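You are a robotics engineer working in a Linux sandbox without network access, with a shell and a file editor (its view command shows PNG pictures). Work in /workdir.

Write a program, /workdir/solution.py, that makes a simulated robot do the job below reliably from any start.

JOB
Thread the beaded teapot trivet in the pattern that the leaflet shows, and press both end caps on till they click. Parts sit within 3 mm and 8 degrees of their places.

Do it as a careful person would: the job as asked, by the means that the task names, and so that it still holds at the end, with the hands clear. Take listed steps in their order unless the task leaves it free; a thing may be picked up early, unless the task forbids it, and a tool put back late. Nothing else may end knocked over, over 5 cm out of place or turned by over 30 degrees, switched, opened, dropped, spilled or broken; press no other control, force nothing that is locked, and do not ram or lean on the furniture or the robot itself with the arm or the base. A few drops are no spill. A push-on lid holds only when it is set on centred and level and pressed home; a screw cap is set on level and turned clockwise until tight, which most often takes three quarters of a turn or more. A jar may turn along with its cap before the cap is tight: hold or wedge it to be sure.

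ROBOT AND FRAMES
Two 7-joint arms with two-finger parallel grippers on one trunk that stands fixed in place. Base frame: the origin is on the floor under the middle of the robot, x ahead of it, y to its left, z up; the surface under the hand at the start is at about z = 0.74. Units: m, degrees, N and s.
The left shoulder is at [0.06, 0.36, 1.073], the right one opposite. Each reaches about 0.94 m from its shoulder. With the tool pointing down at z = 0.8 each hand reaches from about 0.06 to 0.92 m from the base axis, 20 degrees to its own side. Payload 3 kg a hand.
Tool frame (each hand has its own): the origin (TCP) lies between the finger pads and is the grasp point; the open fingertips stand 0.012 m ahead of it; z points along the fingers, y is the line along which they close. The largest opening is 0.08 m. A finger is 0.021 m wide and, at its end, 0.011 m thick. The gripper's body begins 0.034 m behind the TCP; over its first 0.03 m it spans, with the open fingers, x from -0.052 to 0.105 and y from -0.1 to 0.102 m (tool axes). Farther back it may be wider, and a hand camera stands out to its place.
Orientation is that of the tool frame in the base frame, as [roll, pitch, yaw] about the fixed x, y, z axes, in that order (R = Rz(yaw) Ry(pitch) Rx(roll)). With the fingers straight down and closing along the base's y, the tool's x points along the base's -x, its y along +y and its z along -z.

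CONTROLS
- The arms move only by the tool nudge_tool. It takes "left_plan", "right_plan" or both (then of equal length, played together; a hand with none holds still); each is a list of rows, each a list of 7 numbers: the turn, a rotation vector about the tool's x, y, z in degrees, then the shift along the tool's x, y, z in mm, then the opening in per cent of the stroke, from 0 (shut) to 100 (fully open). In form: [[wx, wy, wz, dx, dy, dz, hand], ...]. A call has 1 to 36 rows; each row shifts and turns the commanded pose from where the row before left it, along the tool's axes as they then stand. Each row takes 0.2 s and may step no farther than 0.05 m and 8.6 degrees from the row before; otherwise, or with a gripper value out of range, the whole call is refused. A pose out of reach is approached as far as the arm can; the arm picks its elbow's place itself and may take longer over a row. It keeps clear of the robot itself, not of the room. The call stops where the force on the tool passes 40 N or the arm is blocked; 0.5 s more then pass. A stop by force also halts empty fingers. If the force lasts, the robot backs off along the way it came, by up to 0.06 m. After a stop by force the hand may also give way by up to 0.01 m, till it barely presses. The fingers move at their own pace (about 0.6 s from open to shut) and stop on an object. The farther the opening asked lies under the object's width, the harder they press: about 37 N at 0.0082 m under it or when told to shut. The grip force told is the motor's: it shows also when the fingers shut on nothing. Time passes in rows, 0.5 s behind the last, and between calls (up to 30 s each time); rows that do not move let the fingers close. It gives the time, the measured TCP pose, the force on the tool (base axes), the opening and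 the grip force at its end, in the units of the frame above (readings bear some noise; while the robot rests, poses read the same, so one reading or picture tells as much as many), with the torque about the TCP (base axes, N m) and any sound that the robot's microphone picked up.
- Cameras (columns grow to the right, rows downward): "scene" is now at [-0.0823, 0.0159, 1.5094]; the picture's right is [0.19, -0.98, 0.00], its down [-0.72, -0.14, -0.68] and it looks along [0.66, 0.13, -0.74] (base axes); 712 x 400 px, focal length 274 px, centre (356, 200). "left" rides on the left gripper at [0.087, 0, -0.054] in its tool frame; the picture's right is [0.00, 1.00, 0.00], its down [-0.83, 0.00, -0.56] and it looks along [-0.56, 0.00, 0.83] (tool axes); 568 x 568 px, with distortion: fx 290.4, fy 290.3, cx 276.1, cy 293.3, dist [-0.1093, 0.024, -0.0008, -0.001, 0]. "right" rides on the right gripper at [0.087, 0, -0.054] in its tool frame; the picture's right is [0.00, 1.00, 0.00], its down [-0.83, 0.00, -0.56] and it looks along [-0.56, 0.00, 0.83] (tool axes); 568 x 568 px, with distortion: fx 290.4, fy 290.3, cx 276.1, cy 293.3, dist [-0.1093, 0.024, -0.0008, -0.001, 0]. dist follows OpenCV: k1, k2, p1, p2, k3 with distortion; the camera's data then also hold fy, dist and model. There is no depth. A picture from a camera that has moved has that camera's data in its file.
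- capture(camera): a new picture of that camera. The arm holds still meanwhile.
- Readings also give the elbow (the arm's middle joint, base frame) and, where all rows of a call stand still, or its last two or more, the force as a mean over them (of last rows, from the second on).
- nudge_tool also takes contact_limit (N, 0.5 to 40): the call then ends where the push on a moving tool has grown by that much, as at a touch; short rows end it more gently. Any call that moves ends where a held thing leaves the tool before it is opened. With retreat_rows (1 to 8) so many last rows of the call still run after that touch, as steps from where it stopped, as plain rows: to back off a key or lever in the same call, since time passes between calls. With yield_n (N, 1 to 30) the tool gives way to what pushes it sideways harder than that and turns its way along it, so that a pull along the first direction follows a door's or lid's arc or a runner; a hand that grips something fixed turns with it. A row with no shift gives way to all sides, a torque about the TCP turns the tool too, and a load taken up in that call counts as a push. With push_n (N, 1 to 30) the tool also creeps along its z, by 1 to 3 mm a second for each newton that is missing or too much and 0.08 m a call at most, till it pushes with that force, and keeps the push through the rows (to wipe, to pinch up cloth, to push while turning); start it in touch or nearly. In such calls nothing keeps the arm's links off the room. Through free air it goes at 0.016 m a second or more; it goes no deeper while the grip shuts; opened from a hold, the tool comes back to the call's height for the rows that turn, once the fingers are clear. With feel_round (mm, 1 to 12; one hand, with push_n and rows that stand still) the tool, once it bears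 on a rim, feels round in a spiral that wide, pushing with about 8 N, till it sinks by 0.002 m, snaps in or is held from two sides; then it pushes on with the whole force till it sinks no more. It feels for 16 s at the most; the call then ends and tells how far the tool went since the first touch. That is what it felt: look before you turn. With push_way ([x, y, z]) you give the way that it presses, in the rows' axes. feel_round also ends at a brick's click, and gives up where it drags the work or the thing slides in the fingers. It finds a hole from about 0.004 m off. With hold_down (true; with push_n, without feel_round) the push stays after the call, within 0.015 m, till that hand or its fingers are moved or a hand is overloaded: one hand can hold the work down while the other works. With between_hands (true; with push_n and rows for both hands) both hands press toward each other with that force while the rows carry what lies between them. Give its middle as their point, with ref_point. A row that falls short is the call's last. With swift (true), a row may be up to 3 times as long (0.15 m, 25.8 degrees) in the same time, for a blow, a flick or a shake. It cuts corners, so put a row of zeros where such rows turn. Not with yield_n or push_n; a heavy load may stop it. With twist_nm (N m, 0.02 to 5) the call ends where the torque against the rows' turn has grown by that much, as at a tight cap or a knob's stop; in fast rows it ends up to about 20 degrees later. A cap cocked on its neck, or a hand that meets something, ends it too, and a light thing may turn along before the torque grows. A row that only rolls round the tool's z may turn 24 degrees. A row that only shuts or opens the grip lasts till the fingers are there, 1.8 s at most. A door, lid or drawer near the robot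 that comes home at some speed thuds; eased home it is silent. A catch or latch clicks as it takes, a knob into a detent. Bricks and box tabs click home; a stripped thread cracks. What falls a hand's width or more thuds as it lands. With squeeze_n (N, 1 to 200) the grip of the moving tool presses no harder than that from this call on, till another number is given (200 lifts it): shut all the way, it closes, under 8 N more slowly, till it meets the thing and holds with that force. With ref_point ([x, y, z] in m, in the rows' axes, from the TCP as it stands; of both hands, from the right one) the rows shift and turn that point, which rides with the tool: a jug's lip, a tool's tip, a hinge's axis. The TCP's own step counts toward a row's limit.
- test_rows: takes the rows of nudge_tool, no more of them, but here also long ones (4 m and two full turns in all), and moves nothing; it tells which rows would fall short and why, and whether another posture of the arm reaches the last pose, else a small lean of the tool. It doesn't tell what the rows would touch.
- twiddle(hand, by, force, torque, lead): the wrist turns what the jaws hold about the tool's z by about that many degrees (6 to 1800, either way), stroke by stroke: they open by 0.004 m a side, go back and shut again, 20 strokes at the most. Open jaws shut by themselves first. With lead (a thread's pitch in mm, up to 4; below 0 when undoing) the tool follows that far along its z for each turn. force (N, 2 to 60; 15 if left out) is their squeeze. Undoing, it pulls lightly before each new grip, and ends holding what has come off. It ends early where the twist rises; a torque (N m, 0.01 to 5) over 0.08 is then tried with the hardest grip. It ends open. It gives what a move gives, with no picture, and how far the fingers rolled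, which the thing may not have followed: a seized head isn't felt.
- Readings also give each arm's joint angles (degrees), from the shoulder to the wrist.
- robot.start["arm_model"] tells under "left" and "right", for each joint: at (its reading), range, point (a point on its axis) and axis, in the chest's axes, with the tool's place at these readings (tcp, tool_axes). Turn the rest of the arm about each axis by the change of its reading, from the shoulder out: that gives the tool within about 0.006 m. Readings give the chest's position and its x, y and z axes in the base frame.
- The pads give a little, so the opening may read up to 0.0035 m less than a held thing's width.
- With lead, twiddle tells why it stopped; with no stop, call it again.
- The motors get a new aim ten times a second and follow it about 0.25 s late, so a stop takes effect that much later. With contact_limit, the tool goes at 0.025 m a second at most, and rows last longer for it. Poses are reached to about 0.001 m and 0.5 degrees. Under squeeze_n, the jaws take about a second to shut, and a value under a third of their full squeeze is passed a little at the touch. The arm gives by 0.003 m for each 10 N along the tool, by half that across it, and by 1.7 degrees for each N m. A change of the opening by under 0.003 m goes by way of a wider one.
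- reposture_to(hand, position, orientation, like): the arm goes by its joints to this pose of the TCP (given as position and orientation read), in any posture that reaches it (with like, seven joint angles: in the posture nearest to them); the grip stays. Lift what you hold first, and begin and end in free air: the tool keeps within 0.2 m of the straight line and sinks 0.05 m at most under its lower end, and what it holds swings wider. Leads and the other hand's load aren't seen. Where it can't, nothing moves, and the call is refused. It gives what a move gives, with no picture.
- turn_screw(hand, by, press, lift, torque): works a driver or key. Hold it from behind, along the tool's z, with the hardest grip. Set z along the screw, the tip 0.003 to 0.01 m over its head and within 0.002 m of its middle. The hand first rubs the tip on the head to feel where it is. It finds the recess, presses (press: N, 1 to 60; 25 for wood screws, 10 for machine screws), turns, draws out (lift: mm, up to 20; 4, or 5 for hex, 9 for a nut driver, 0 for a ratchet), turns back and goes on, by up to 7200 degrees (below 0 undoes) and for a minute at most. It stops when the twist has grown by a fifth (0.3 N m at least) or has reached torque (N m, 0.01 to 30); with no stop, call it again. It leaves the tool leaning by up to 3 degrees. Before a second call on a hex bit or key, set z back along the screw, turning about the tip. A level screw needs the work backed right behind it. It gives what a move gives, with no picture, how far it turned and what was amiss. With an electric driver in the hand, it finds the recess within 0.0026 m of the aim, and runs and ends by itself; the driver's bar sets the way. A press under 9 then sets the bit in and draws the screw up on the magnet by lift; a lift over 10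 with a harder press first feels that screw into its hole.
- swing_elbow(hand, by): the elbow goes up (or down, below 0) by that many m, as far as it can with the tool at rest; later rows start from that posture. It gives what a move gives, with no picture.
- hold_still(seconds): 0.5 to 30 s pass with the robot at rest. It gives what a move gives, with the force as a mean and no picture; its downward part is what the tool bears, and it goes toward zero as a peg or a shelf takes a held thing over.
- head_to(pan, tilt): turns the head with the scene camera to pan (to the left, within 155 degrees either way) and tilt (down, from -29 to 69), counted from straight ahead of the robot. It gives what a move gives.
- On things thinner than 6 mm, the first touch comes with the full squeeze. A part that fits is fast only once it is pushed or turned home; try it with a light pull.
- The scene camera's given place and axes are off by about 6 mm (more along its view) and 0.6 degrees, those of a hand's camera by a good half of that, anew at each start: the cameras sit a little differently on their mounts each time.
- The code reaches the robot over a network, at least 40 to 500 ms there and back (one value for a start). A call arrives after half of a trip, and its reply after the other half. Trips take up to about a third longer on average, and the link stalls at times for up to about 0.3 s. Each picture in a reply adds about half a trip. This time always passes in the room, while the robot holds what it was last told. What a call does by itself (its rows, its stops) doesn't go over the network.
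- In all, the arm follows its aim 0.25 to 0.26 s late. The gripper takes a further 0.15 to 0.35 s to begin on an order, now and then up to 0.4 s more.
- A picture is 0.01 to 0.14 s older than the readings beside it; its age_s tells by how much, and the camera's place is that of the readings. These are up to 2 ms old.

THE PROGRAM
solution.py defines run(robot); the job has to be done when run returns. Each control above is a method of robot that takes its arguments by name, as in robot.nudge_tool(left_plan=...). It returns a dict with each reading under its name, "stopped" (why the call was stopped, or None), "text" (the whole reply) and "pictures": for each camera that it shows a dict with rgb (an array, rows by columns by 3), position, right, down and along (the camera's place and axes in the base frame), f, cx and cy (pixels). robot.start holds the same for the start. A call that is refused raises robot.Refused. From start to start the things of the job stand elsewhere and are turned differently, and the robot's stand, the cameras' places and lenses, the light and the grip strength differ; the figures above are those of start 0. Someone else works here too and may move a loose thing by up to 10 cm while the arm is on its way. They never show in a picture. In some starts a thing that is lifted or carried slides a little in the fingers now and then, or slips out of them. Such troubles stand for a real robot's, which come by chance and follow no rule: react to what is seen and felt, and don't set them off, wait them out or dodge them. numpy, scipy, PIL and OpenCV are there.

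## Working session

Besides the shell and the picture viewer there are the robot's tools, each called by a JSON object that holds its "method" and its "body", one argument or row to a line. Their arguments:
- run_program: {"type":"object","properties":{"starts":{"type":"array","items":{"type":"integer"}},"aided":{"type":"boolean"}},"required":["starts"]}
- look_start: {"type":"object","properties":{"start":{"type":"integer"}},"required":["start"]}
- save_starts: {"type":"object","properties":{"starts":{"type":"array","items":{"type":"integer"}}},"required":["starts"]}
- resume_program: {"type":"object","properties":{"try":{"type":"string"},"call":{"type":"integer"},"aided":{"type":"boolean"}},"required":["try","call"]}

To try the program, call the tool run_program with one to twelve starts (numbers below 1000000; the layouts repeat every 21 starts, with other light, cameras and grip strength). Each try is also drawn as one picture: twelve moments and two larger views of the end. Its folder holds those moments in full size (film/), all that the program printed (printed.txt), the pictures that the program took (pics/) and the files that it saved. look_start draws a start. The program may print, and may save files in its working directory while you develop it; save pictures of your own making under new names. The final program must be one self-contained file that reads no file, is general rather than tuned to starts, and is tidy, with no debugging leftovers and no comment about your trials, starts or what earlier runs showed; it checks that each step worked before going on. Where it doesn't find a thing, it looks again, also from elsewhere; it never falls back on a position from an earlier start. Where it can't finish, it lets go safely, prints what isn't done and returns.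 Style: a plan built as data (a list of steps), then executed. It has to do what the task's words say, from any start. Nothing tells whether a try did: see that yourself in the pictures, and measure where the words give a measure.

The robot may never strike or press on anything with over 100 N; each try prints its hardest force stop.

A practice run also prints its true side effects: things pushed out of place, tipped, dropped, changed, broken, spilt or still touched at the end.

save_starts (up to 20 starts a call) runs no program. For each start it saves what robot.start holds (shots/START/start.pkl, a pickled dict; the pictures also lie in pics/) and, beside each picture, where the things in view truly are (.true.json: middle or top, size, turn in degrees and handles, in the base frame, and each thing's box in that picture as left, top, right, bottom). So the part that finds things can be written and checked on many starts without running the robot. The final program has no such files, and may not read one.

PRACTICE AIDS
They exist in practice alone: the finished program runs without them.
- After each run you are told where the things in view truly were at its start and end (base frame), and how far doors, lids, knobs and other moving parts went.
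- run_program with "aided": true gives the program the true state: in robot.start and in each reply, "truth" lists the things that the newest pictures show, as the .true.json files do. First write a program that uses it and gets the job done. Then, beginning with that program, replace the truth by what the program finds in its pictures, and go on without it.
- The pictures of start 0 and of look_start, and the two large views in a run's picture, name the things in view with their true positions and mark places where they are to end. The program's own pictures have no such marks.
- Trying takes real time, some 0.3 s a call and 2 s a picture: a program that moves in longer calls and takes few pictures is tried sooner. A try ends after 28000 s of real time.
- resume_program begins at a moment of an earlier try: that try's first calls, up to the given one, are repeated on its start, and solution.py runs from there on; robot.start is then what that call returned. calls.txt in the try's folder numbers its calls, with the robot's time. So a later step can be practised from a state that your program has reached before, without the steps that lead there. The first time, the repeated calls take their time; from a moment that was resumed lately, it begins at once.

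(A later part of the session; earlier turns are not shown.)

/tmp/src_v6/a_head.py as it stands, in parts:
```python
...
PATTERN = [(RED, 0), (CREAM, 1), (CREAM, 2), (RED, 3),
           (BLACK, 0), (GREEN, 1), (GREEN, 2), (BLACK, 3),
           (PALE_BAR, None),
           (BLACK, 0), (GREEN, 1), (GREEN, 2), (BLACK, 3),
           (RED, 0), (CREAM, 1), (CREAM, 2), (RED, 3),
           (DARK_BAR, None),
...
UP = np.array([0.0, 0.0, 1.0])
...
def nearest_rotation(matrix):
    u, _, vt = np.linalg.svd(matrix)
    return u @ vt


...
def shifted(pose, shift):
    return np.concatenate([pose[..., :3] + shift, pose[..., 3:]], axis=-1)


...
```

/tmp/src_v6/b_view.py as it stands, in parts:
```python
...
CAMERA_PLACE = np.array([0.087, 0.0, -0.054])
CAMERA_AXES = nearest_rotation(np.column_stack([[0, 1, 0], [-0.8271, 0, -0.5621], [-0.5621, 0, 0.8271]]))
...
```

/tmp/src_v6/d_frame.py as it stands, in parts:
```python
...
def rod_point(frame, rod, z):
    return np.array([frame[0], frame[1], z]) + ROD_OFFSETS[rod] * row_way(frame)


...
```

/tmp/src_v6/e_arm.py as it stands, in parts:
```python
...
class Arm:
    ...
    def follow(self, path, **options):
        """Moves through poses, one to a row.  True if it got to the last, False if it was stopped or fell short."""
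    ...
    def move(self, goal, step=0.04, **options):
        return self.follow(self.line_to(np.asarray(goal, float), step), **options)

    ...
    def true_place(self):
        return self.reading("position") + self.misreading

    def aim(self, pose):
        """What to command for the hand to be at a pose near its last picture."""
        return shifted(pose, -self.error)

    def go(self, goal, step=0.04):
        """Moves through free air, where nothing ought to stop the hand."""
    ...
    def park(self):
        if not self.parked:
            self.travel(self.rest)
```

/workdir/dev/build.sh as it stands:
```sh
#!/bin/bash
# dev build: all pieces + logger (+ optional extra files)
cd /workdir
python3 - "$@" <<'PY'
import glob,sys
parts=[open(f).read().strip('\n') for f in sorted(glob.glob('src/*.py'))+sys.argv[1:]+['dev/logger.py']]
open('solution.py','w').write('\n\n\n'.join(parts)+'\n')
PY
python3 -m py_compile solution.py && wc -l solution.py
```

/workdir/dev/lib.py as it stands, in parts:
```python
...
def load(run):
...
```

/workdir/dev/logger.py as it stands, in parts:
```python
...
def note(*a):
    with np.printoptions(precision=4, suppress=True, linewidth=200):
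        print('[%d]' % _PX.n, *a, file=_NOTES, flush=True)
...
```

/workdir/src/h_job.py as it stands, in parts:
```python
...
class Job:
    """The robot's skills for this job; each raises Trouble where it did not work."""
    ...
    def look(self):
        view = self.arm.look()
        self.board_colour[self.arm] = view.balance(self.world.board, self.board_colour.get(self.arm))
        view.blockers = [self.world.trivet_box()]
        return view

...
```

```bash
cd /workdir && cat > /tmp/s2.py <<'E'
exec(open('dev/lib.py').read())
rows=[]
for run in sorted(sum((glob.glob(g) for g in sys.argv[1:]),[])):
    d=pickle.load(open(run+'/log.pkl','rb')); L={e['n']:e for e in d['log']}
    W=pickle.load(open(run+'/world.pkl','rb')); held=None
    for l in open(run+'/notes.txt'):
        m=re.match(r'\[(\d+)\] held (?!bar).*?\[(.*?)\]',l)
        if m: held=np.array(m.group(2).split(),float)/1000; nl=int(m.group(1))
        m=re.match(r'\[(\d+)\] thread (\d+) (\S+)',l)
        if not m: continue
        n,step=int(m.group(1)),int(m.group(2)); kind,rod=PATTERN[step]
        if rod is None: continue
        hand='left' if 'left_plan' in L[n]['kw'] else 'right'
        p=L[nl]['pics'][hand]; A=nearest_rotation(np.column_stack([p[k] for k in ("right","down","along")]))@CAMERA_AXES.T
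        tool=np.array(p['position'])-A@CAMERA_PLACE; mis=tool-L[nl-1]['out'][hand+'_position']
        tgt=rod_point(W['frame'],rod,0)-A@held
        e1=(L[n-1]['out'][hand+'_position']+mis-tgt)[:2]; e2=(L[n]['out'][hand+'_position']+mis-tgt)[:2]
        rows.append((run[5:],step,*e1*1000,*e2*1000,*mis*1000))
a=np.array([r[2:] for r in rows]); print(len(a),'mean',a.mean(0),'std',a.std(0))
r=np.hypot(a[:,0],a[:,1]); print('pcts above',np.percentile(r,[50,80,90,95,99,100]),'change in insertion',np.percentile(np.hypot(*(a[:,2:4]-a[:,:2]).T),[50,90,99,100]))
for i in np.argsort(-r)[:14]: print(rows[i][:2],a[i].round(1))
E
python3 /tmp/s2.py 'runs/035*'; python3 /tmp/s2.py 'runs/034*' | head -6
```

```text
179 mean [ 0.0134 -0.0233  0.0179  0.0281  0.0367 -0.2839 -0.8651] std [0.9816 1.0071 0.9954 0.9748 0.4913 0.6516 0.4732]
pcts above [1.0823 1.7017 2.1733 2.6141 3.2398 4.4413] change in insertion [0.6403 1.3394 1.8581 2.2561]
('035_start50', 18) [-1.5  4.2 -1.1  4.1  0.4 -1.2 -1. ]
('035_start63', 11) [ 3.  -2.1  2.7 -1.9  1.  -0.8 -1. ]
('035_start61', 3) [-1.1 -2.9 -0.5 -3.2 -0.  -1.4 -1.2]
('035_start66', 19) [-1.3  2.7 -1.1  1.6 -0.7 -0.1 -1.2]
('035_start50', 11) [-2.3  1.8 -1.2  2.4  0.1 -0.9 -1.2]
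('035_start63', 9) [ 2.8 -0.9  1.8 -0.6  0.9 -0.3 -1. ]
('035_start63', 0) [-2.7  0.8 -2.1  0.5  0.8 -0.7 -1. ]
('035_start61', 4) [-0.9  2.5 -2.3  2.5 -0.1 -0.8 -1.3]
('035_start63', 16) [-2.6  0.3 -1.7 -0.4  0.7 -0.7 -0.9]
('035_start63', 6) [ 0.5  2.6  1.1  1.6  1.2 -0.7 -1. ]
('035_start63', 2) [-1.7 -2.  -2.6 -0.8  0.6 -0.4 -1.1]
('035_start63', 12) [ 1.  -2.3  0.2 -1.8  1.  -0.8 -1. ]
('035_start63', 3) [-2.5 -0.2 -2.5  1.   0.7 -0.4 -1.4]
('035_start63', 13) [ 1.1 -2.2  0.8 -1.   0.9 -0.8 -0.9]
169 mean [-0.0887  0.0445 -0.1283 -0.0306  0.0759 -0.6815 -1.1854] std [0.914  1.0447 0.891  1.0025 0.4737 0.8646 0.9839]
pcts above [0.9891 1.8383 2.324  2.6085 3.2608 3.7581] change in insertion [0.7071 1.3031 2.1049 2.2672]
('034_start54', 12) [-1.2  3.6 -1.1  2.8  0.  -1.1 -0.6]
('034_start50', 6) [-3.   1.3 -2.2  1.1  0.2 -1.1 -1. ]
('034_start55', 0) [-1.7  2.8 -2.1  2.4  0.2  0.4 -0.9]
('034_start52', 5) [ 0.6 -2.9  0.6 -2.1 -0.8 -2.9 -4.2]
```

```bash
cd /workdir && cat > dev/x/lineup.py <<'E'
def run(robot):
    job = Job(robot); arm = job.arms[0]; job.arms[1].park()
    rng = np.random.default_rng(1)
    for i in range(14):
        target = np.array([rng.choice([0.605, 0.655, 0.705]), rng.uniform(0.0, 0.25), 0.96, -90, 0, 0])
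        start = np.array([target[0] + rng.uniform(-0.1, 0.05), target[1] + rng.choice([-0.15, 0.15]), 0.94, rng.uniform(-150, -20), 0, 0])
        arm.go(start)
        aside = shifted(target, (0.054, 0, 0.002))
        if i % 2: arm.go(aside, 0.015)
        else: arm.follow(np.vstack([np.linspace(start, aside, 15), aside]))
        arm.look(); e0 = arm.error * 1000; out = []
        for k in range(4):
            arm.go(arm.aim(target), 0.012)
            miss = arm.true_place() - target[:3]; out.append(miss * 1000)
            if k < 3: arm.error = arm.error + miss * (1.0 if i < 7 else 0.7)
        low = shifted(target, -UP * 0.02)
        arm.move(arm.aim(low), 0.003, contact_limit=4); m = (arm.true_place() - low[:3]) * 1000
        v = arm.look()
        note(i, 'e0', e0.round(1), *[o.round(1) for o in out], 'low', m.round(1), 'seen', ((v.tool_place - low[:3]) * 1000).round(1))
E
dev/build.sh dev/x/lineup.py
```

```text
2318 solution.py
```

{"method": "run_program", "body": {
  "starts": [50,63]
}}

```text
start 50: the program ran to its end; ended at 183 s after 127 calls; force stops 0; side effects: none; picture: runs/036_start50/film.png
truly, at the start (base frame, m): large red bead middle [0.722, -0.068, 0.763], turned 3.0 degrees; large cream bead middle [0.652, -0.168, 0.763], turned 65.0 degrees; large cream bead middle [0.821, -0.154, 0.763], turned -126.0 degrees; large red bead middle [0.642, 0.145, 0.763], turned 165.0 degrees; large black bead middle [0.61, 0.028, 0.763], turned -98.0 degrees; large green bead middle [0.639, 0.218, 0.763], turned -67.0 degrees; large green bead middle [0.608, -0.048, 0.763], turned 134.0 degrees; large black bead middle [0.596, -0.117, 0.763], turned -116.0 degrees; large black bead middle [0.717, 0.422, 0.763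], turned -35.0 degrees; large green bead middle [0.621, 0.444, 0.763], turned -98.0 degrees; large green bead middle [0.682, 0.304, 0.763], turned -91.0 degrees; large black bead middle [0.628, 0.308, 0.763], turned 0.0 degrees; large red bead middle [0.721, -0.228, 0.763], turned 36.0 degrees; large cream bead middle [0.742, 0.256, 0.763], turned 164.0 degrees; large cream bead middle [0.573, 0.29, 0.763], turned 47.0 degrees; large red bead middle [0.769, -0.167, 0.763], turned -81.0 degrees
truly, at the end (base frame, m): large red bead middle [0.722, -0.068, 0.763], turned 3.0 degrees; large cream bead middle [0.652, -0.168, 0.763], turned 65.0 degrees; large cream bead middle [0.821, -0.154, 0.763], turned -126.0 degrees; large red bead middle [0.642, 0.145, 0.763], turned 165.0 degrees; large black bead middle [0.61, 0.028, 0.763], turned -98.0 degrees; large green bead middle [0.639, 0.218, 0.763], turned -67.0 degrees; large green bead middle [0.608, -0.048, 0.763], turned 134.0 degrees; large black bead middle [0.596, -0.117, 0.763], turned -116.0 degrees; large green bead middle [0.682, 0.304, 0.763], turned -91.0 degrees; large black bead middle [0.628, 0.308, 0.763], turned 0.0 degrees; large red bead middle [0.721, -0.228, 0.763], turned 36.0 degrees; large cream bead middle [0.742, 0.256, 0.763], turned 164.0 degrees; large cream bead middle [0.573, 0.29, 0.763], turned 47.0 degrees; large red bead middle [0.769, -0.167, 0.763], turned -81.0 degrees; thin pale bar middle [0.8, 0.105, 0.757], turned -90.0 degrees; thick dark bar middle [0.896, 0.243, 0.76], turned 77.0 degrees
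calls 127 pics 28 real s 185 cpu 2

start 63: the program ran to its end; ended at 200 s after 127 calls; force stops 0; side effects: none; picture: runs/036_start63/film.png
truly, at the start (base frame, m): large red bead middle [0.803, -0.02, 0.763], turned 3.0 degrees; large cream bead middle [0.822, -0.098, 0.763], turned 24.0 degrees; large cream bead middle [0.725, -0.019, 0.763], turned 94.0 degrees; large red bead middle [0.55, 0.198, 0.763], turned -131.0 degrees; large black bead middle [0.549, -0.025, 0.763], turned -174.0 degrees; large green bead middle [0.547, 0.121, 0.763], turned 129.0 degrees; large green bead middle [0.702, -0.077, 0.763], turned 80.0 degrees; large black bead middle [0.552, -0.157, 0.763], turned -24.0 degrees; large black bead middle [0.654, 0.459, 0.763], turned 112.0 degrees; large green bead middle [0.857, 0.312, 0.763], turned -44.0 degrees; large green bead middle [0.626, 0.509, 0.763], turned 163.0 degrees; large black bead middle [0.673, 0.387, 0.763], turned 71.0 degrees; large red bead middle [0.552, -0.073, 0.763], turned -139.0 degrees; large cream bead middle [0.522, 0.265, 0.763], turned -96.0 degrees; large cream bead middle [0.551, 0.393, 0.763], turned 155.0 degrees; large red bead middle [0.759, -0.114, 0.763], turned 21.0 degrees
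truly, at the end (base frame, m): large red bead middle [0.803, -0.02, 0.763], turned 3.0 degrees; large cream bead middle [0.822, -0.098, 0.763], turned 24.0 degrees; large cream bead middle [0.725, -0.019, 0.763], turned 94.0 degrees; large red bead middle [0.55, 0.198, 0.763], turned -131.0 degrees; large black bead middle [0.549, -0.025, 0.763], turned -174.0 degrees; large green bead middle [0.547, 0.121, 0.763], turned 129.0 degrees; large green bead middle [0.702, -0.077, 0.763], turned 80.0 degrees; large black bead middle [0.552, -0.157, 0.763], turned -24.0 degrees; large black bead middle [0.654, 0.459, 0.763], turned 112.0 degrees; large green bead middle [0.857, 0.312, 0.763], turned -44.0 degrees; large green bead middle [0.626, 0.509, 0.763], turned 163.0 degrees; large black bead middle [0.673, 0.387, 0.763], turned 71.0 degrees; large red bead middle [0.552, -0.073, 0.763], turned -139.0 degrees; large cream bead middle [0.522, 0.265, 0.763], turned -96.0 degrees; large cream bead middle [0.551, 0.393, 0.763], turned 155.0 degrees; large red bead middle [0.759, -0.114, 0.763], turned 21.0 degrees
calls 127 pics 28 real s 198 cpu 2
```

```bash
cd /workdir && cat runs/036*/notes.txt
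```

```text
[10] 0 e0 [ 1.1 -0.3 -0.3] [-1.3  0.3 -0.4] [ 0.6 -1.   0.9] [ 0.1  0.1 -0.6] [ 0.2  0.  -0.4] low [ 0.4  0.9 -0.2] seen [ 0.6  0.5 -0.4]
[19] 1 e0 [ 0.1 -0.9 -0.7] [-0.8 -0.7 -1.4] [1.6 0.5 0.8] [-0.5  0.3 -0.5] [ 1.  -0.5  0.8] low [-0.4 -0.5  1. ] seen [-0.3 -0.5  0.9]
[28] 2 e0 [ 0.   0.4 -0.7] [ 1.2  0.7 -0.3] [ 0.1 -1.6 -1. ] [-1.3  0.3  0.4] [ 0.6 -0.8 -0.4] low [ 0.5 -0.3 -1.3] seen [ 0.5 -0.2 -1.5]
[37] 3 e0 [ 1.5 -0.9 -1.6] [-1.3  0.4 -0.3] [ 0.1 -0.7 -0.7] [-0.4  0.7  0.4] [ 1.  -1.3 -0.7] low [ 0.6  0.4 -1. ] seen [ 0.7  0.4 -1. ]
[46] 4 e0 [ 1.2  0.5 -3.7] [-0.6 -0.3  3.3] [-0.7 -0.6 -1.1] [ 0.2 -0.4 -0.1] [ 0.1  0.6 -0.1] low [ 0.5  0.8 -0.4] seen [ 0.6  0.6 -0. ]
[55] 5 e0 [-0.4  0.5 -1.4] [ 1.3 -0.9 -0.1] [-0.3  0.1 -0.4] [-0.7 -0.2 -0.2] [ 0.8 -0.2 -0. ] low [ 0.1  0.7 -0. ] seen [0.1 0.7 0.3]
[64] 6 e0 [ 0.3  0.7 -1.4] [-0.4  0.2  0.1] [-0.1 -0.8 -0.1] [-0.4  0.4  0. ] [0.5 0.4 0.1] low [ 1.6 -0.5 -0.8] seen [ 1.8 -0.4 -0.9]
[73] 7 e0 [ 0.3 -1.3 -2.6] [-0.1  0.4  0.3] [-0.2  0.5  1. ] [-0.1  0.5  0.1] [-0.2  0.4  0.3] low [ 0.5 -0.  -0.6] seen [ 0.6  0.1 -0.4]
[82] 8 e0 [ 1.1  0.4 -1.7] [-0.8  0.2  0.7] [-0.5  0.3 -0.4] [-0.4 -0.7  1.1] [-0.5  0.2 -0.1] low [-0.4  0.6 -1.2] seen [-0.5  0.4 -1.3]
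[91] 9 e0 [ 0.1  1.5 -2.6] [-1.  -1.1  0.3] [0.1 0.1 0.3] [ 1.3 -0.8  0.5] [-1.  -0.1 -0.7] low [-0.5 -0.4 -1.5] seen [-0.4 -0.3 -1.3]
[100] 10 e0 [ 1.7  0.  -0.9] [-1.   0.6 -0.1] [-1.   0.6 -0.2] [-0.1  0.1  0.6] [-0.  -1.1 -0.5] low [ 0.7 -1.3 -1.9] seen [ 0.7 -1.6 -2. ]
[109] 11 e0 [ 0.6  1.  -1.6] [ 0.1 -0.1 -0.8] [-0.1 -0.4  0.2] [-0.1  0.7  0.4] [-0.1 -0.3  0.4] low [-0.  -0.   1.5] seen [-0.1 -0.4  1.4]
[118] 12 e0 [-0.2  1.5 -1.8] [-0.  -1.4  2.3] [-0.   0.1 -0.4] [-0.   0.  -0.3] [ 1.   0.4 -0.2] low [-0.  -1.2 -0.7] seen [-0.1 -0.9 -0.7]
[127] 13 e0 [ 1.4  0.9 -2. ] [-1.5 -0.5  1.3] [-0.4  0.7 -0.2] [-0.3 -0.3 -0. ] [ 0.7  0.  -0.4] low [-0.4 -0.7 -1.1] seen [-0.4 -0.6 -0.7]
[10] 0 e0 [0.6 0.5 0.6] [ 0.9 -1.4 -0.2] [ 0.  -0.3 -0.1] [ 0.  -0.2 -0.3] [-0.1  0.8 -0.5] low [ 0.   1.4 -0.9] seen [ 0.1  1.3 -1. ]
[19] 1 e0 [ 1.5 -0.3 -1.5] [ 0.1 -0.9  1.3] [-0.   0.6 -1.1] [ 0.4 -0.5  0.4] [-0.4  0.5  0. ] low [-0.2  0.5 -0.5] seen [-0.6  0.7 -0.5]
[28] 2 e0 [ 0.9  0.1 -1.7] [-0.3  0.7  1.2] [-0.1 -0.2  0.1] [-0.  -0.2  0.2] [-0.4  1.   0.2] low [ 2.3 -0.7 -0.8] seen [ 2.3 -1.  -0.8]
[37] 3 e0 [ 0.4  0.5 -0.7] [ 1.5 -1.8 -0.4] [-0.8  1.2 -0.7] [ 0.2  0.2 -0.2] [0.2 0.3 1.1] low [-0.5 -0.  -0.8] seen [-0.5  0.3 -0.8]
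[46] 4 e0 [ 1.8 -0.5 -2.4] [-0.7  0.5  0.8] [-0.7 -0.6 -0.8] [0.2 0.9 0.4] [0.2 0.9 0.3] low [ 0.4 -0.5  0.4] seen [ 0.6 -0.8  1. ]
[55] 5 e0 [ 1.   0.2 -1.4] [-1.1 -1.3 -0.4] [ 1.1  0.4 -0.3] [ 0.   0.  -0.3] [-0.1  0.   0.9] low [-1.1  0.6  0.3] seen [-0.9  1.1  0.9]
[64] 6 e0 [-0.4  1.3 -1.6] [ 2.1 -1.5 -0.5] [-0.7 -0.  -0.8] [-0.8  0.2  1.2] [-0.2 -0.3  0. ] low [-0.1  0.6  1.5] seen [0.2 0.2 1.8]
[73] 7 e0 [0.8 0.1 0.1] [ 0.5  0.1 -1. ] [-0.4 -0.3  0.1] [-0.5 -0.3 -0.2] [-0.5 -0.3 -0.1] low [0.3 0.5 0.5] seen [0.6 0.7 0.4]
[82] 8 e0 [ 0.8  0.9 -2.1] [ 1.5 -1.3  0.5] [0.6 0.  0.3] [0.3 1.1 0.1] [-0.3 -1.1  0.2] low [-0.8 -0.4 -0.5] seen [-0.8 -0.2 -0.8]
[91] 9 e0 [ 1.   1.3 -0.1] [ 0.3 -1.9 -1.2] [-0.6  0.3 -1.4] [0.2 0.2 0.1] [0.2 0.1 0.2] low [0.2 0.6 0.7] seen [0.2 0.7 0.8]
[100] 10 e0 [-0.7  1.9 -1.1] [ 2.7 -0.8  0.2] [ 0.2 -0.3 -0.1] [ 0.4 -0.6 -1.3] [ 0.4 -0.2 -0.1] low [ 0.1 -0.3  0.6] seen [ 0.  -0.6  0.7]
[109] 11 e0 [ 1.2 -1.2 -2.1] [0.3 1.3 0.6] [ 0.7 -0.3 -0.2] [ 0.5  0.9 -0.3] [-0.4  0.5 -0.2] low [-0.8  0.  -0.4] seen [-0.8 -0.2 -0.1]
[118] 12 e0 [ 0.8  1.4 -1.3] [ 0.5 -1.8 -1. ] [ 0.7 -1.5  0.3] [-0.  -0.2 -0.1] [ 0.1 -0.3  0. ] low [-0.2  0.7 -1. ] seen [-0.4  0.8 -0.8]
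[127] 13 e0 [ 1.   0.8 -2.3] [ 1.  -0.7 -0.4] [-0.4 -1.2  0.8] [0.  0.3 0. ] [-0.1  0.1  0. ] low [-0.9 -0.9  1. ] seen [-0.6 -0.7  0.9]
```

```bash
cd /workdir; wc -l src/*.py; cat dev/build.sh; cat src/a_head.py; cat src/e_arm.py
```

```text
   173 src/a_head.py
   101 src/b_view.py
   226 src/c_round.py
   172 src/d_frame.py
   233 src/e_arm.py
   279 src/f_world.py
   462 src/g_grip.py
   601 src/h_job.py
  2247 total
#!/bin/bash
# dev build: all pieces + logger (+ optional extra files)
cd /workdir
python3 - "$@" <<'PY'
import glob,sys
parts=[open(f).read().strip('\n') for f in sorted(glob.glob('src/*.py'))+sys.argv[1:]+['dev/logger.py']]
open('solution.py','w').write('\n\n\n'.join(parts)+'\n')
PY
python3 -m py_compile solution.py && wc -l solution.py
"""Threads the beaded teapot trivet as its leaflet shows and presses both end caps on.

Lengths are in m, angles in degrees, positions in the base frame.  A hand's pose is
[x, y, z, yaw, pitch, roll], with all angles zero for fingers that point straight down.
"""
from contextlib import suppress
from copy import copy
from dataclasses import dataclass, field
from itertools import combinations, islice, product
from uuid import uuid4

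import cv2
import numpy as np
from scipy.optimize import least_squares
from scipy.spatial import KDTree
from scipy.spatial.transform import Rotation

# ---------------------------------------------------------------- the kit


@dataclass(frozen=True)
class Kind:
    """A sort of part.  `tint` is its colour against the board's: log red/green, blue/green and green."""
    name: str
    shape: str
    width: float
    height: float
    tint: tuple


RED = Kind("red bead", "bead", 0.0244, 0.022, (1.30, -0.17, -1.05))
CREAM = Kind("cream bead", "bead", 0.0244, 0.022, (0.38, -0.17, 0.15))
BLACK = Kind("black bead", "bead", 0.0244, 0.022, (0.31, 0.06, -1.20))
GREEN = Kind("green bead", "bead", 0.0244, 0.022, (-0.40, -0.33, -0.30))
CAP = Kind("end cap", "cap", 0.0197, 0.018, (0.68, -0.37, -0.80))
PALE_BAR = Kind("thin pale bar", "bar", 0.020, 0.010, (0.55, -0.57, 0.00))
DARK_BAR = Kind("thick dark bar", "bar", 0.020, 0.016, (0.72, -0.41, -0.70))
ROD = Kind("rod", "rod", 0.006, 0.0, (0.57, -0.57, -0.25))
BEAD_KINDS = (RED, CREAM, BLACK, GREEN)
ROUND_KINDS = (*BEAD_KINDS, CAP)
BAR_KINDS = (PALE_BAR, DARK_BAR)

TABLE_Z = 0.740
BOARD_Z = 0.752
BOARD_HALF = np.array([0.180, 0.410])
JIG_HALF = np.array([0.030, 0.091])
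JIG_Z = 0.765
BASE_Z = 0.768
BAR_LENGTH = 0.150
CAP_PROFILE = np.array([(7.8, -7.6), (9.0, -5.4), (9.8, -2.2), (10.0, 0.0), (9.7, 2.5), (8.9, 4.8), (7.6, 6.7),
                        (5.8, 8.2), (3.7, 9.3), (1.3, 9.8)]) / 1000  # radius and height
HOLE_RADIUS = 0.0038
ROD_RADIUS = 0.003
ROD_OFFSETS = np.array([0.054, 0.018, -0.018, -0.054])
ROD_TIPS = np.array([0.8945, 0.880, 0.880, 0.8945])

# What stands on and behind the board, measured from the board's middle.
JIG_PLACE = np.array([-0.030, 0.0])
PEGS = [(x, side * y) for x in (0.0, -0.060, -0.120) for y in (0.165, 0.223, 0.281) for side in (-1, 1)
        if (x, y) != (0.0, 0.281)]
ROPES = [(0.213, 0.057, 0.281, 0.0078), (0.213, 0.041, 0.299, 0.0032), (0.213, -0.327, -0.014, 0.0078),
         (0.213, -0.346, 0.004, 0.0032), (0.243, -0.203, 0.203, 0.0078)]  # x, from y, to y, radius
LEAFLET_X = 0.300

# The leaflet, from the bottom up: a part and its rod, counted from the left; a bar goes on all four.
PATTERN = [(RED, 0), (CREAM, 1), (CREAM, 2), (RED, 3),
           (BLACK, 0), (GREEN, 1), (GREEN, 2), (BLACK, 3),
           (PALE_BAR, None),
           (BLACK, 0), (GREEN, 1), (GREEN, 2), (BLACK, 3),
           (RED, 0), (CREAM, 1), (CREAM, 2), (RED, 3),
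           (DARK_BAR, None),
           (CAP, 0), (CAP, 3)]

# ---------------------------------------------------------------- geometry

UP = np.array([0.0, 0.0, 1.0])
DOWN = np.diag([-1.0, 1.0, -1.0])


def unit(v):
    v = np.asarray(v, float)
    return v / np.maximum(np.linalg.norm(v, axis=-1, keepdims=True), 1e-12)


def dot(a, b):
    return np.sum(a * b, axis=-1)


def wrap(angle):
    return (angle + 180.0) % 360.0 - 180.0


def angle_between(a, b):
    return np.degrees(np.arccos(np.clip(dot(a, b), -1, 1)))


def across(direction):
    """Two unit vectors square to a direction and to each other."""
    first = unit(np.cross(direction, [0.36, 0.93, 0.07]))
    return first, np.cross(direction, first)


def circle(direction, count):
    """Unit vectors evenly round a direction."""
    first, second = across(direction)
    angle = np.arange(count)[:, None] * 2 * np.pi / count
    return first[..., None, :] * np.cos(angle) + second[..., None, :] * np.sin(angle)


def all_ways(count):
    """Unit vectors spread evenly over all directions."""
    height, angle = 1 - (2 * np.arange(count) + 1) / count, np.arange(count) * np.pi * (3 - np.sqrt(5))
    return np.column_stack([np.sqrt(1 - height ** 2) * np.cos(angle), np.sqrt(1 - height ** 2) * np.sin(angle), height])


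WAYS = all_ways(3000)


def nearest_rotation(matrix):
    u, _, vt = np.linalg.svd(matrix)
    return u @ vt


def plane_grid(low, high, z, step):
    x, y = np.meshgrid(np.arange(low[0], high[0], step), np.arange(low[1], high[1], step), indexing="ij")
    return np.stack([x, y, np.full_like(x, z)], -1)


def on_plane(place, ray, z):
    return place + ray * (z - place[2]) / min(ray[2], -1e-3)


def tool_axes(pose):
    return Rotation.from_euler("ZYX", np.asarray(pose)[..., 3:], degrees=True).as_matrix() @ DOWN


def pose_from(position, axes, yaw_near):
    yaw, pitch, roll = Rotation.from_matrix(axes @ DOWN).as_euler("ZYX", degrees=True)
    return np.array([*position, yaw_near + wrap(yaw - yaw_near), pitch, roll])


def shifted(pose, shift):
    return np.concatenate([pose[..., :3] + shift, pose[..., 3:]], axis=-1)


def at_height(pose, z):
    return shifted(pose, UP * (z - pose[..., 2:3]))


def hand_boxes(gap, closed_gap=None):
    """The hand as boxes in its tool frame, [low corner, high corner].  The fingers sweep to `closed_gap`."""
    inner, face = (gap if closed_gap is None else closed_gap) / 2, gap / 2
    finger = np.array([[[-0.0095, inner, -0.008], [0.0095, face + 0.0150, 0.0115]],
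                       [[-0.0105, inner, -0.016], [0.0105, face + 0.0210, -0.008]],
                       [[-0.0105, inner + 0.004, -0.036], [0.0105, face + 0.0265, -0.016]]])
    other = finger * [1, -1, 1]
    body = np.array([[[-0.032, -0.102, -0.050], [0.032, 0.102, -0.034]],
                     [[-0.040, -0.103, -0.110], [0.040, 0.103, -0.042]],
                     [[-0.051, -0.072, -0.110], [0.051, 0.072, -0.050]],
                     [[0.078, -0.016, -0.081], [0.111, 0.016, -0.046]],
                     [[0.020, -0.012, -0.105], [0.100, 0.012, -0.066]],
                     [[-0.035, -0.100, -0.155], [0.035, 0.100, -0.110]],
                     [[-0.046, -0.046, -0.160], [0.046, 0.046, -0.110]]])
    return np.concatenate([finger, np.stack([other.min(1), other.max(1)], 1), body])


def crosses_box(start, ends, box):
    """Whether the lines from a point to other points pass through a box."""
    span = ends - start
    span = np.where(np.abs(span) < 1e-9, 1e-9, span)
    first, second = (box[0] - start) / span, (box[1] - start) / span
    enter, leave = np.minimum(first, second).max(-1), np.maximum(first, second).min(-1)
    return (enter < leave) & (enter < 1) & (leave > 0)
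# ---------------------------------------------------------------- arms

UPPER_ARM, UPPER_ARM_SLANT, FOREARM, FOREARM_SLANT = 0.3266, 14.6, 0.3927, 12.1
WRIST_BACK, WRIST_OFFSET = 0.207, 0.088
MAX_SPAN = 0.714
STROKE = 0.080
FINGERTIP = 0.0115
TRAVEL_Z = 0.935
READING_ERROR = 0.0012
GENTLE, FIRM = 3, 200  # squeezes; a round part that slips from a hard squeeze shoots away


class Trouble(Exception):
    """A step did not work; it may be tried again after a new look."""


class DeadEnd(Trouble):
    """A step did not work, and another try would change nothing."""


class Arm:
    """One arm: what it reaches, how it moves, and what its camera sees."""

    def __init__(self, robot, name):
        self.robot, self.name = robot, name
        self.side = 1.0 if name == "left" else -1.0
        self.reply = robot.start
        self.shoulder = np.add(robot.start["chest position"], robot.start["arm_model"][name]["point"][0])
        self.pose = self.measured(0.0)
        self.opening = min(self.gap, STROKE)
        self.mount = np.zeros(6)
        self.error = self.misreading = np.zeros(3)
        first = View(robot.start["pictures"][name])
        standoff = (first.tool_place - self.pose[:3]) @ first.axes[:, 2]
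        self.standoff = standoff - np.clip(standoff, -READING_ERROR, READING_ERROR)  # of the camera's given place
        self.rest = np.array([0.40, self.side * 0.44, 1.04, 0, 0, 0])
        self.max_span = MAX_SPAN
        self.clicks = 0

    def reading(self, key):
        return self.reply[f"{self.name}_{key}"]

    @property
    def gap(self):
        return self.reading("finger_gap")

    def measured(self, yaw_near):
        axes = Rotation.from_euler("xyz", self.reading("orientation"), degrees=True).as_matrix()
        return pose_from(self.reading("position"), axes, yaw_near)

    def posture(self, poses, swivel=0.0):
        """Wrist centre, forearm direction and the wrist's outward direction; with the elbow up, or swung aside."""
        along = tool_axes(poses)[..., 2]
        back = poses[..., :3] - WRIST_BACK * along
        forearm = back - self.shoulder
        for _ in range(5):
            outward = unit(forearm - dot(forearm, along)[..., None] * along)
            wrist = back - WRIST_OFFSET * outward
            line = unit(wrist - self.shoulder)
            span = np.linalg.norm(wrist - self.shoulder, axis=-1, keepdims=True)
            cosine = (span ** 2 + FOREARM ** 2 - UPPER_ARM ** 2) / (2 * span * FOREARM)
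            dip = np.arccos(np.clip(cosine, -1, 1)) + np.radians(FOREARM_SLANT)
            up = unit(UP - line * line[..., 2:])
            up = up * np.cos(np.radians(swivel)) + np.cross(line, up) * np.sin(np.radians(swivel))
            forearm = line * np.cos(dip) - up * np.sin(dip)
        return wrist, forearm, outward

    def joints(self, poses):
        """The joint angles with the elbow up, and the distance from the shoulder to the wrist."""
        wrist, forearm, outward = self.posture(poses)
        axes = tool_axes(poses)
        span = np.linalg.norm(wrist - self.shoulder, axis=-1)
        heading = np.degrees(np.arctan2(forearm[..., 1], forearm[..., 0]))
        cosine = (span ** 2 - UPPER_ARM ** 2 - FOREARM ** 2) / (2 * UPPER_ARM * FOREARM)
        elbow = np.degrees(np.arccos(np.clip(cosine, -1, 1))) + UPPER_ARM_SLANT + FOREARM_SLANT
        level, hinge = np.cross(UP, forearm), np.cross(forearm, axes[..., 2])
        roll = np.degrees(np.arctan2(dot(np.cross(hinge, level), forearm), dot(hinge, level)))
        twist = np.degrees(np.arctan2(-dot(outward, axes[..., 1]), -dot(outward, axes[..., 0])))
        twist += 360 * np.round((poses[..., 3] - heading - twist) / 360)
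        return np.stack([-self.side * heading, angle_between(forearm, UP) - elbow, 0 * span, elbow, self.side * roll,
                         angle_between(forearm, axes[..., 2]), self.side * twist], axis=-1), span

    def reaches(self, poses, spare=0.0, least_bend=17):
        joints, span = self.joints(poses)
        bend = joints[..., 5] + 14 * np.all(np.abs(poses[..., 4:]) < 2, axis=-1)
        return (span < self.max_span - spare) & (span > 0.27) & (bend > least_bend) & (np.abs(joints[..., 6] + 45) < 152)

    def inward(self, pose):
        """The level way from a pose toward the shoulder."""
        return unit((self.shoulder - pose[:3]) * [1, 1, 0])

    def send(self, rows, **options):
        self.reply = self.robot.nudge_tool(**{f"{self.name}_plan": rows}, **options)
        self.clicks += any(sound in str(self.reply.get("heard")) for sound in ("snap", "click"))
        return self.reply

    def line_to(self, goal, step):
        """Poses along a straight line that ease off toward its end."""
        turn = np.linalg.norm(goal[3:] - self.pose[3:]) + 0.3 * np.abs(goal[4:] - self.pose[4:]).sum()
        length = max(np.linalg.norm(goal[:3] - self.pose[:3]) / step, turn / 7.5, 1e-6)
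        tail = [share for share in (0.5, 0.2, 0.06) if share < 0.6 * length]
        while sum(tail) > 0.8 * length:
            tail.pop(0)
        count = int(np.ceil(length - sum(tail)))
        shares = np.cumsum([(length - sum(tail)) / count] * count + tail) / length
        return self.pose + shares[:, None] * (goal - self.pose)

    def follow(self, path, **options):
        """Moves through poses, one to a row.  True if it got to the last, False if it was stopped or fell short."""
        for first in range(0, len(path), 36):
            poses = np.vstack([self.pose, path[first:first + 36]])
            axes = tool_axes(poses)
            turns = Rotation.from_matrix(axes[:-1].transpose(0, 2, 1) @ axes[1:]).as_rotvec(degrees=True)
            shifts = np.einsum("nij,ni->nj", axes[:-1], np.diff(poses[:, :3], axis=0)) * 1000
            grip = np.full((len(turns), 1), 100 * self.opening / STROKE)
            reply = self.send(np.hstack([turns, shifts, grip]).tolist(), **options)
            now = self.measured(poses[-1, 3])
            astray = np.linalg.norm(now[:3] - poses[-1, :3]) > 0.012 or np.abs(now[3:] - poses[-1, 3:]).max() > 4
            if reply["stopped"] or "out of reach" in reply["text"] or astray:
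                self.pose = self.measured((poses[-1, 3] + self.pose[3]) / 2)
                return False
            self.pose = poses[-1]
        return True

    def move(self, goal, step=0.04, **options):
        return self.follow(self.line_to(np.asarray(goal, float), step), **options)

    def set_opening(self, opening, squeeze=FIRM):
        self.opening = float(np.clip(opening, 0.0, STROKE))
        self.send([[0, 0, 0, 0, 0, 0, 100 * self.opening / STROKE]] * 2, squeeze_n=squeeze)

    def press(self, force):
        """From a touch, presses along the fingers and then lifts off."""
        grip = 100 * self.opening / STROKE
        self.send([[0, 0, 0, 0, 0, 0, grip]] * 8, push_n=force)
        note('push', force, self.reply.get("heard"), self.reading('contact_force'), self.reading('position'), self.reply['stopped'])
        self.send([[0, 0, 0, 0, 0, -5, grip]] * 7)
        self.pose = self.measured(self.pose[3])

    @property
    def elbow_swing(self):
        return abs(self.reading("joint angles")[2])

    def raise_elbow(self):
        """Wide turns of the wrist take the elbow aside, where the arm reaches less and is in its own way."""
        if self.elbow_swing > 30:
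            self.reply = self.robot.swing_elbow(hand=self.name, by=0.3)
            note('elbow', self.name, self.reading("joint angles"))
        if self.elbow_swing > 70:
            self.untwist()

    def untwist(self):
        """Turns back an upper arm that has gone right round: high up, where it stands upright and the hand stays put."""
        self.rise()
        pose = self.pose
        self.move([*(self.shoulder - 0.52 * self.inward(pose))[:2], 1.05, pose[3], 0, 0])
        if self.pose[2] > 1.0:
            self.centre_elbow()
        self.go(pose)

    def centre_elbow(self):
        """Brings the elbow right to the top, where it is known how near the wrist comes to things."""
        if self.elbow_swing > 4 and (self.elbow_swing <= 70 or self.pose[2] > 1.0):
            orientation = Rotation.from_matrix(tool_axes(self.pose)).as_euler("xyz", degrees=True)
            with suppress(self.robot.Refused):
                self.reply = self.robot.reposture_to(hand=self.name, position=self.pose[:3].tolist(), orientation=orientation.tolist(),
                                                     like=self.joints(self.pose)[0].tolist())
            note('centred', self.name, self.reading("joint angles"), np.subtract(self.reading('position'), self.pose[:3]) * 1000)

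    def look(self):
        """Takes a picture; its camera also tells where the hand truly is."""
        picture = self.robot.capture(camera=self.name)["pictures"][self.name]
        place = picture["position"] - self.standoff * np.array(picture["along"])
        view = View({**picture, "position": place}, self.mount, self.gap)
        self.error = view.tool_place - self.pose[:3]
        self.misreading = view.tool_place - self.reading("position")
        return view

    def true_place(self):
        return self.reading("position") + self.misreading

    def aim(self, pose):
        """What to command for the hand to be at a pose near its last picture."""
        return shifted(pose, -self.error)

    def go(self, goal, step=0.04):
        """Moves through free air, where nothing ought to stop the hand."""
        for _ in range(3):
            if self.move(goal, step):
                return
            if self.reply["stopped"]:
                raise Trouble(f"the {self.name} hand was stopped: {self.reply['stopped']}")
        self.max_span -= 0.002
        raise Trouble(f"the {self.name} hand did not get there")

    def rise(self, step=0.03):
        if self.pose[2] < TRAVEL_Z - 0.003:
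            self.go(at_height(self.pose, TRAVEL_Z), step)

    def travel(self, goal, elbow_up=False):
        """Goes up, across above the trivet, and down to a pose; by way of a nearer place if the reach asks it."""
        self.rise()
        self.raise_elbow()
        above = at_height(goal, max(goal[2], TRAVEL_Z))
        path = self.pose + np.linspace(0.05, 0.95, 19)[:, None] * (above - self.pose)
        if not self.reaches(path, spare=-0.002, least_bend=5).all():
            near = self.shoulder - 0.58 * self.inward(above)
            near[2] = max(above[2], self.pose[2])
            for pose in (self.pose, above):
                self.go(np.array([*near, np.clip(pose[3] * self.side, -180, 60) * self.side, 0, 0]))
        self.go(above)
        if above[2] > goal[2]:
            self.raise_elbow()
            if elbow_up:
                self.centre_elbow()
            self.go(goal, 0.03)

    def viewpoint(self, target, yaw, pitch, distance, lowest=TRAVEL_Z, slant=22):
        """A pose within reach from which the camera has the target in the clear part of its picture."""
        pose = np.array([0, 0, 0, yaw, pitch, 0], float)
        sight = CAMERA_PLACE + distance * np.array([-np.sin(np.radians(slant)), 0.0, np.cos(np.radians(slant))])
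        pose[:3] = target - tool_axes(pose) @ sight
        pose[2] = max(pose[2], lowest)
        nearer = (shifted(pose, pull * self.inward(pose)) for pull in np.arange(0.0, 0.3, 0.01))
        return next((pose for pose in nearer if self.reaches(pose, spare=0.01)), None)

    @property
    def parked(self):
        return np.linalg.norm(self.pose[:3] - self.rest[:3]) < 0.02

    def park(self):
        if not self.parked:
            self.travel(self.rest)
```

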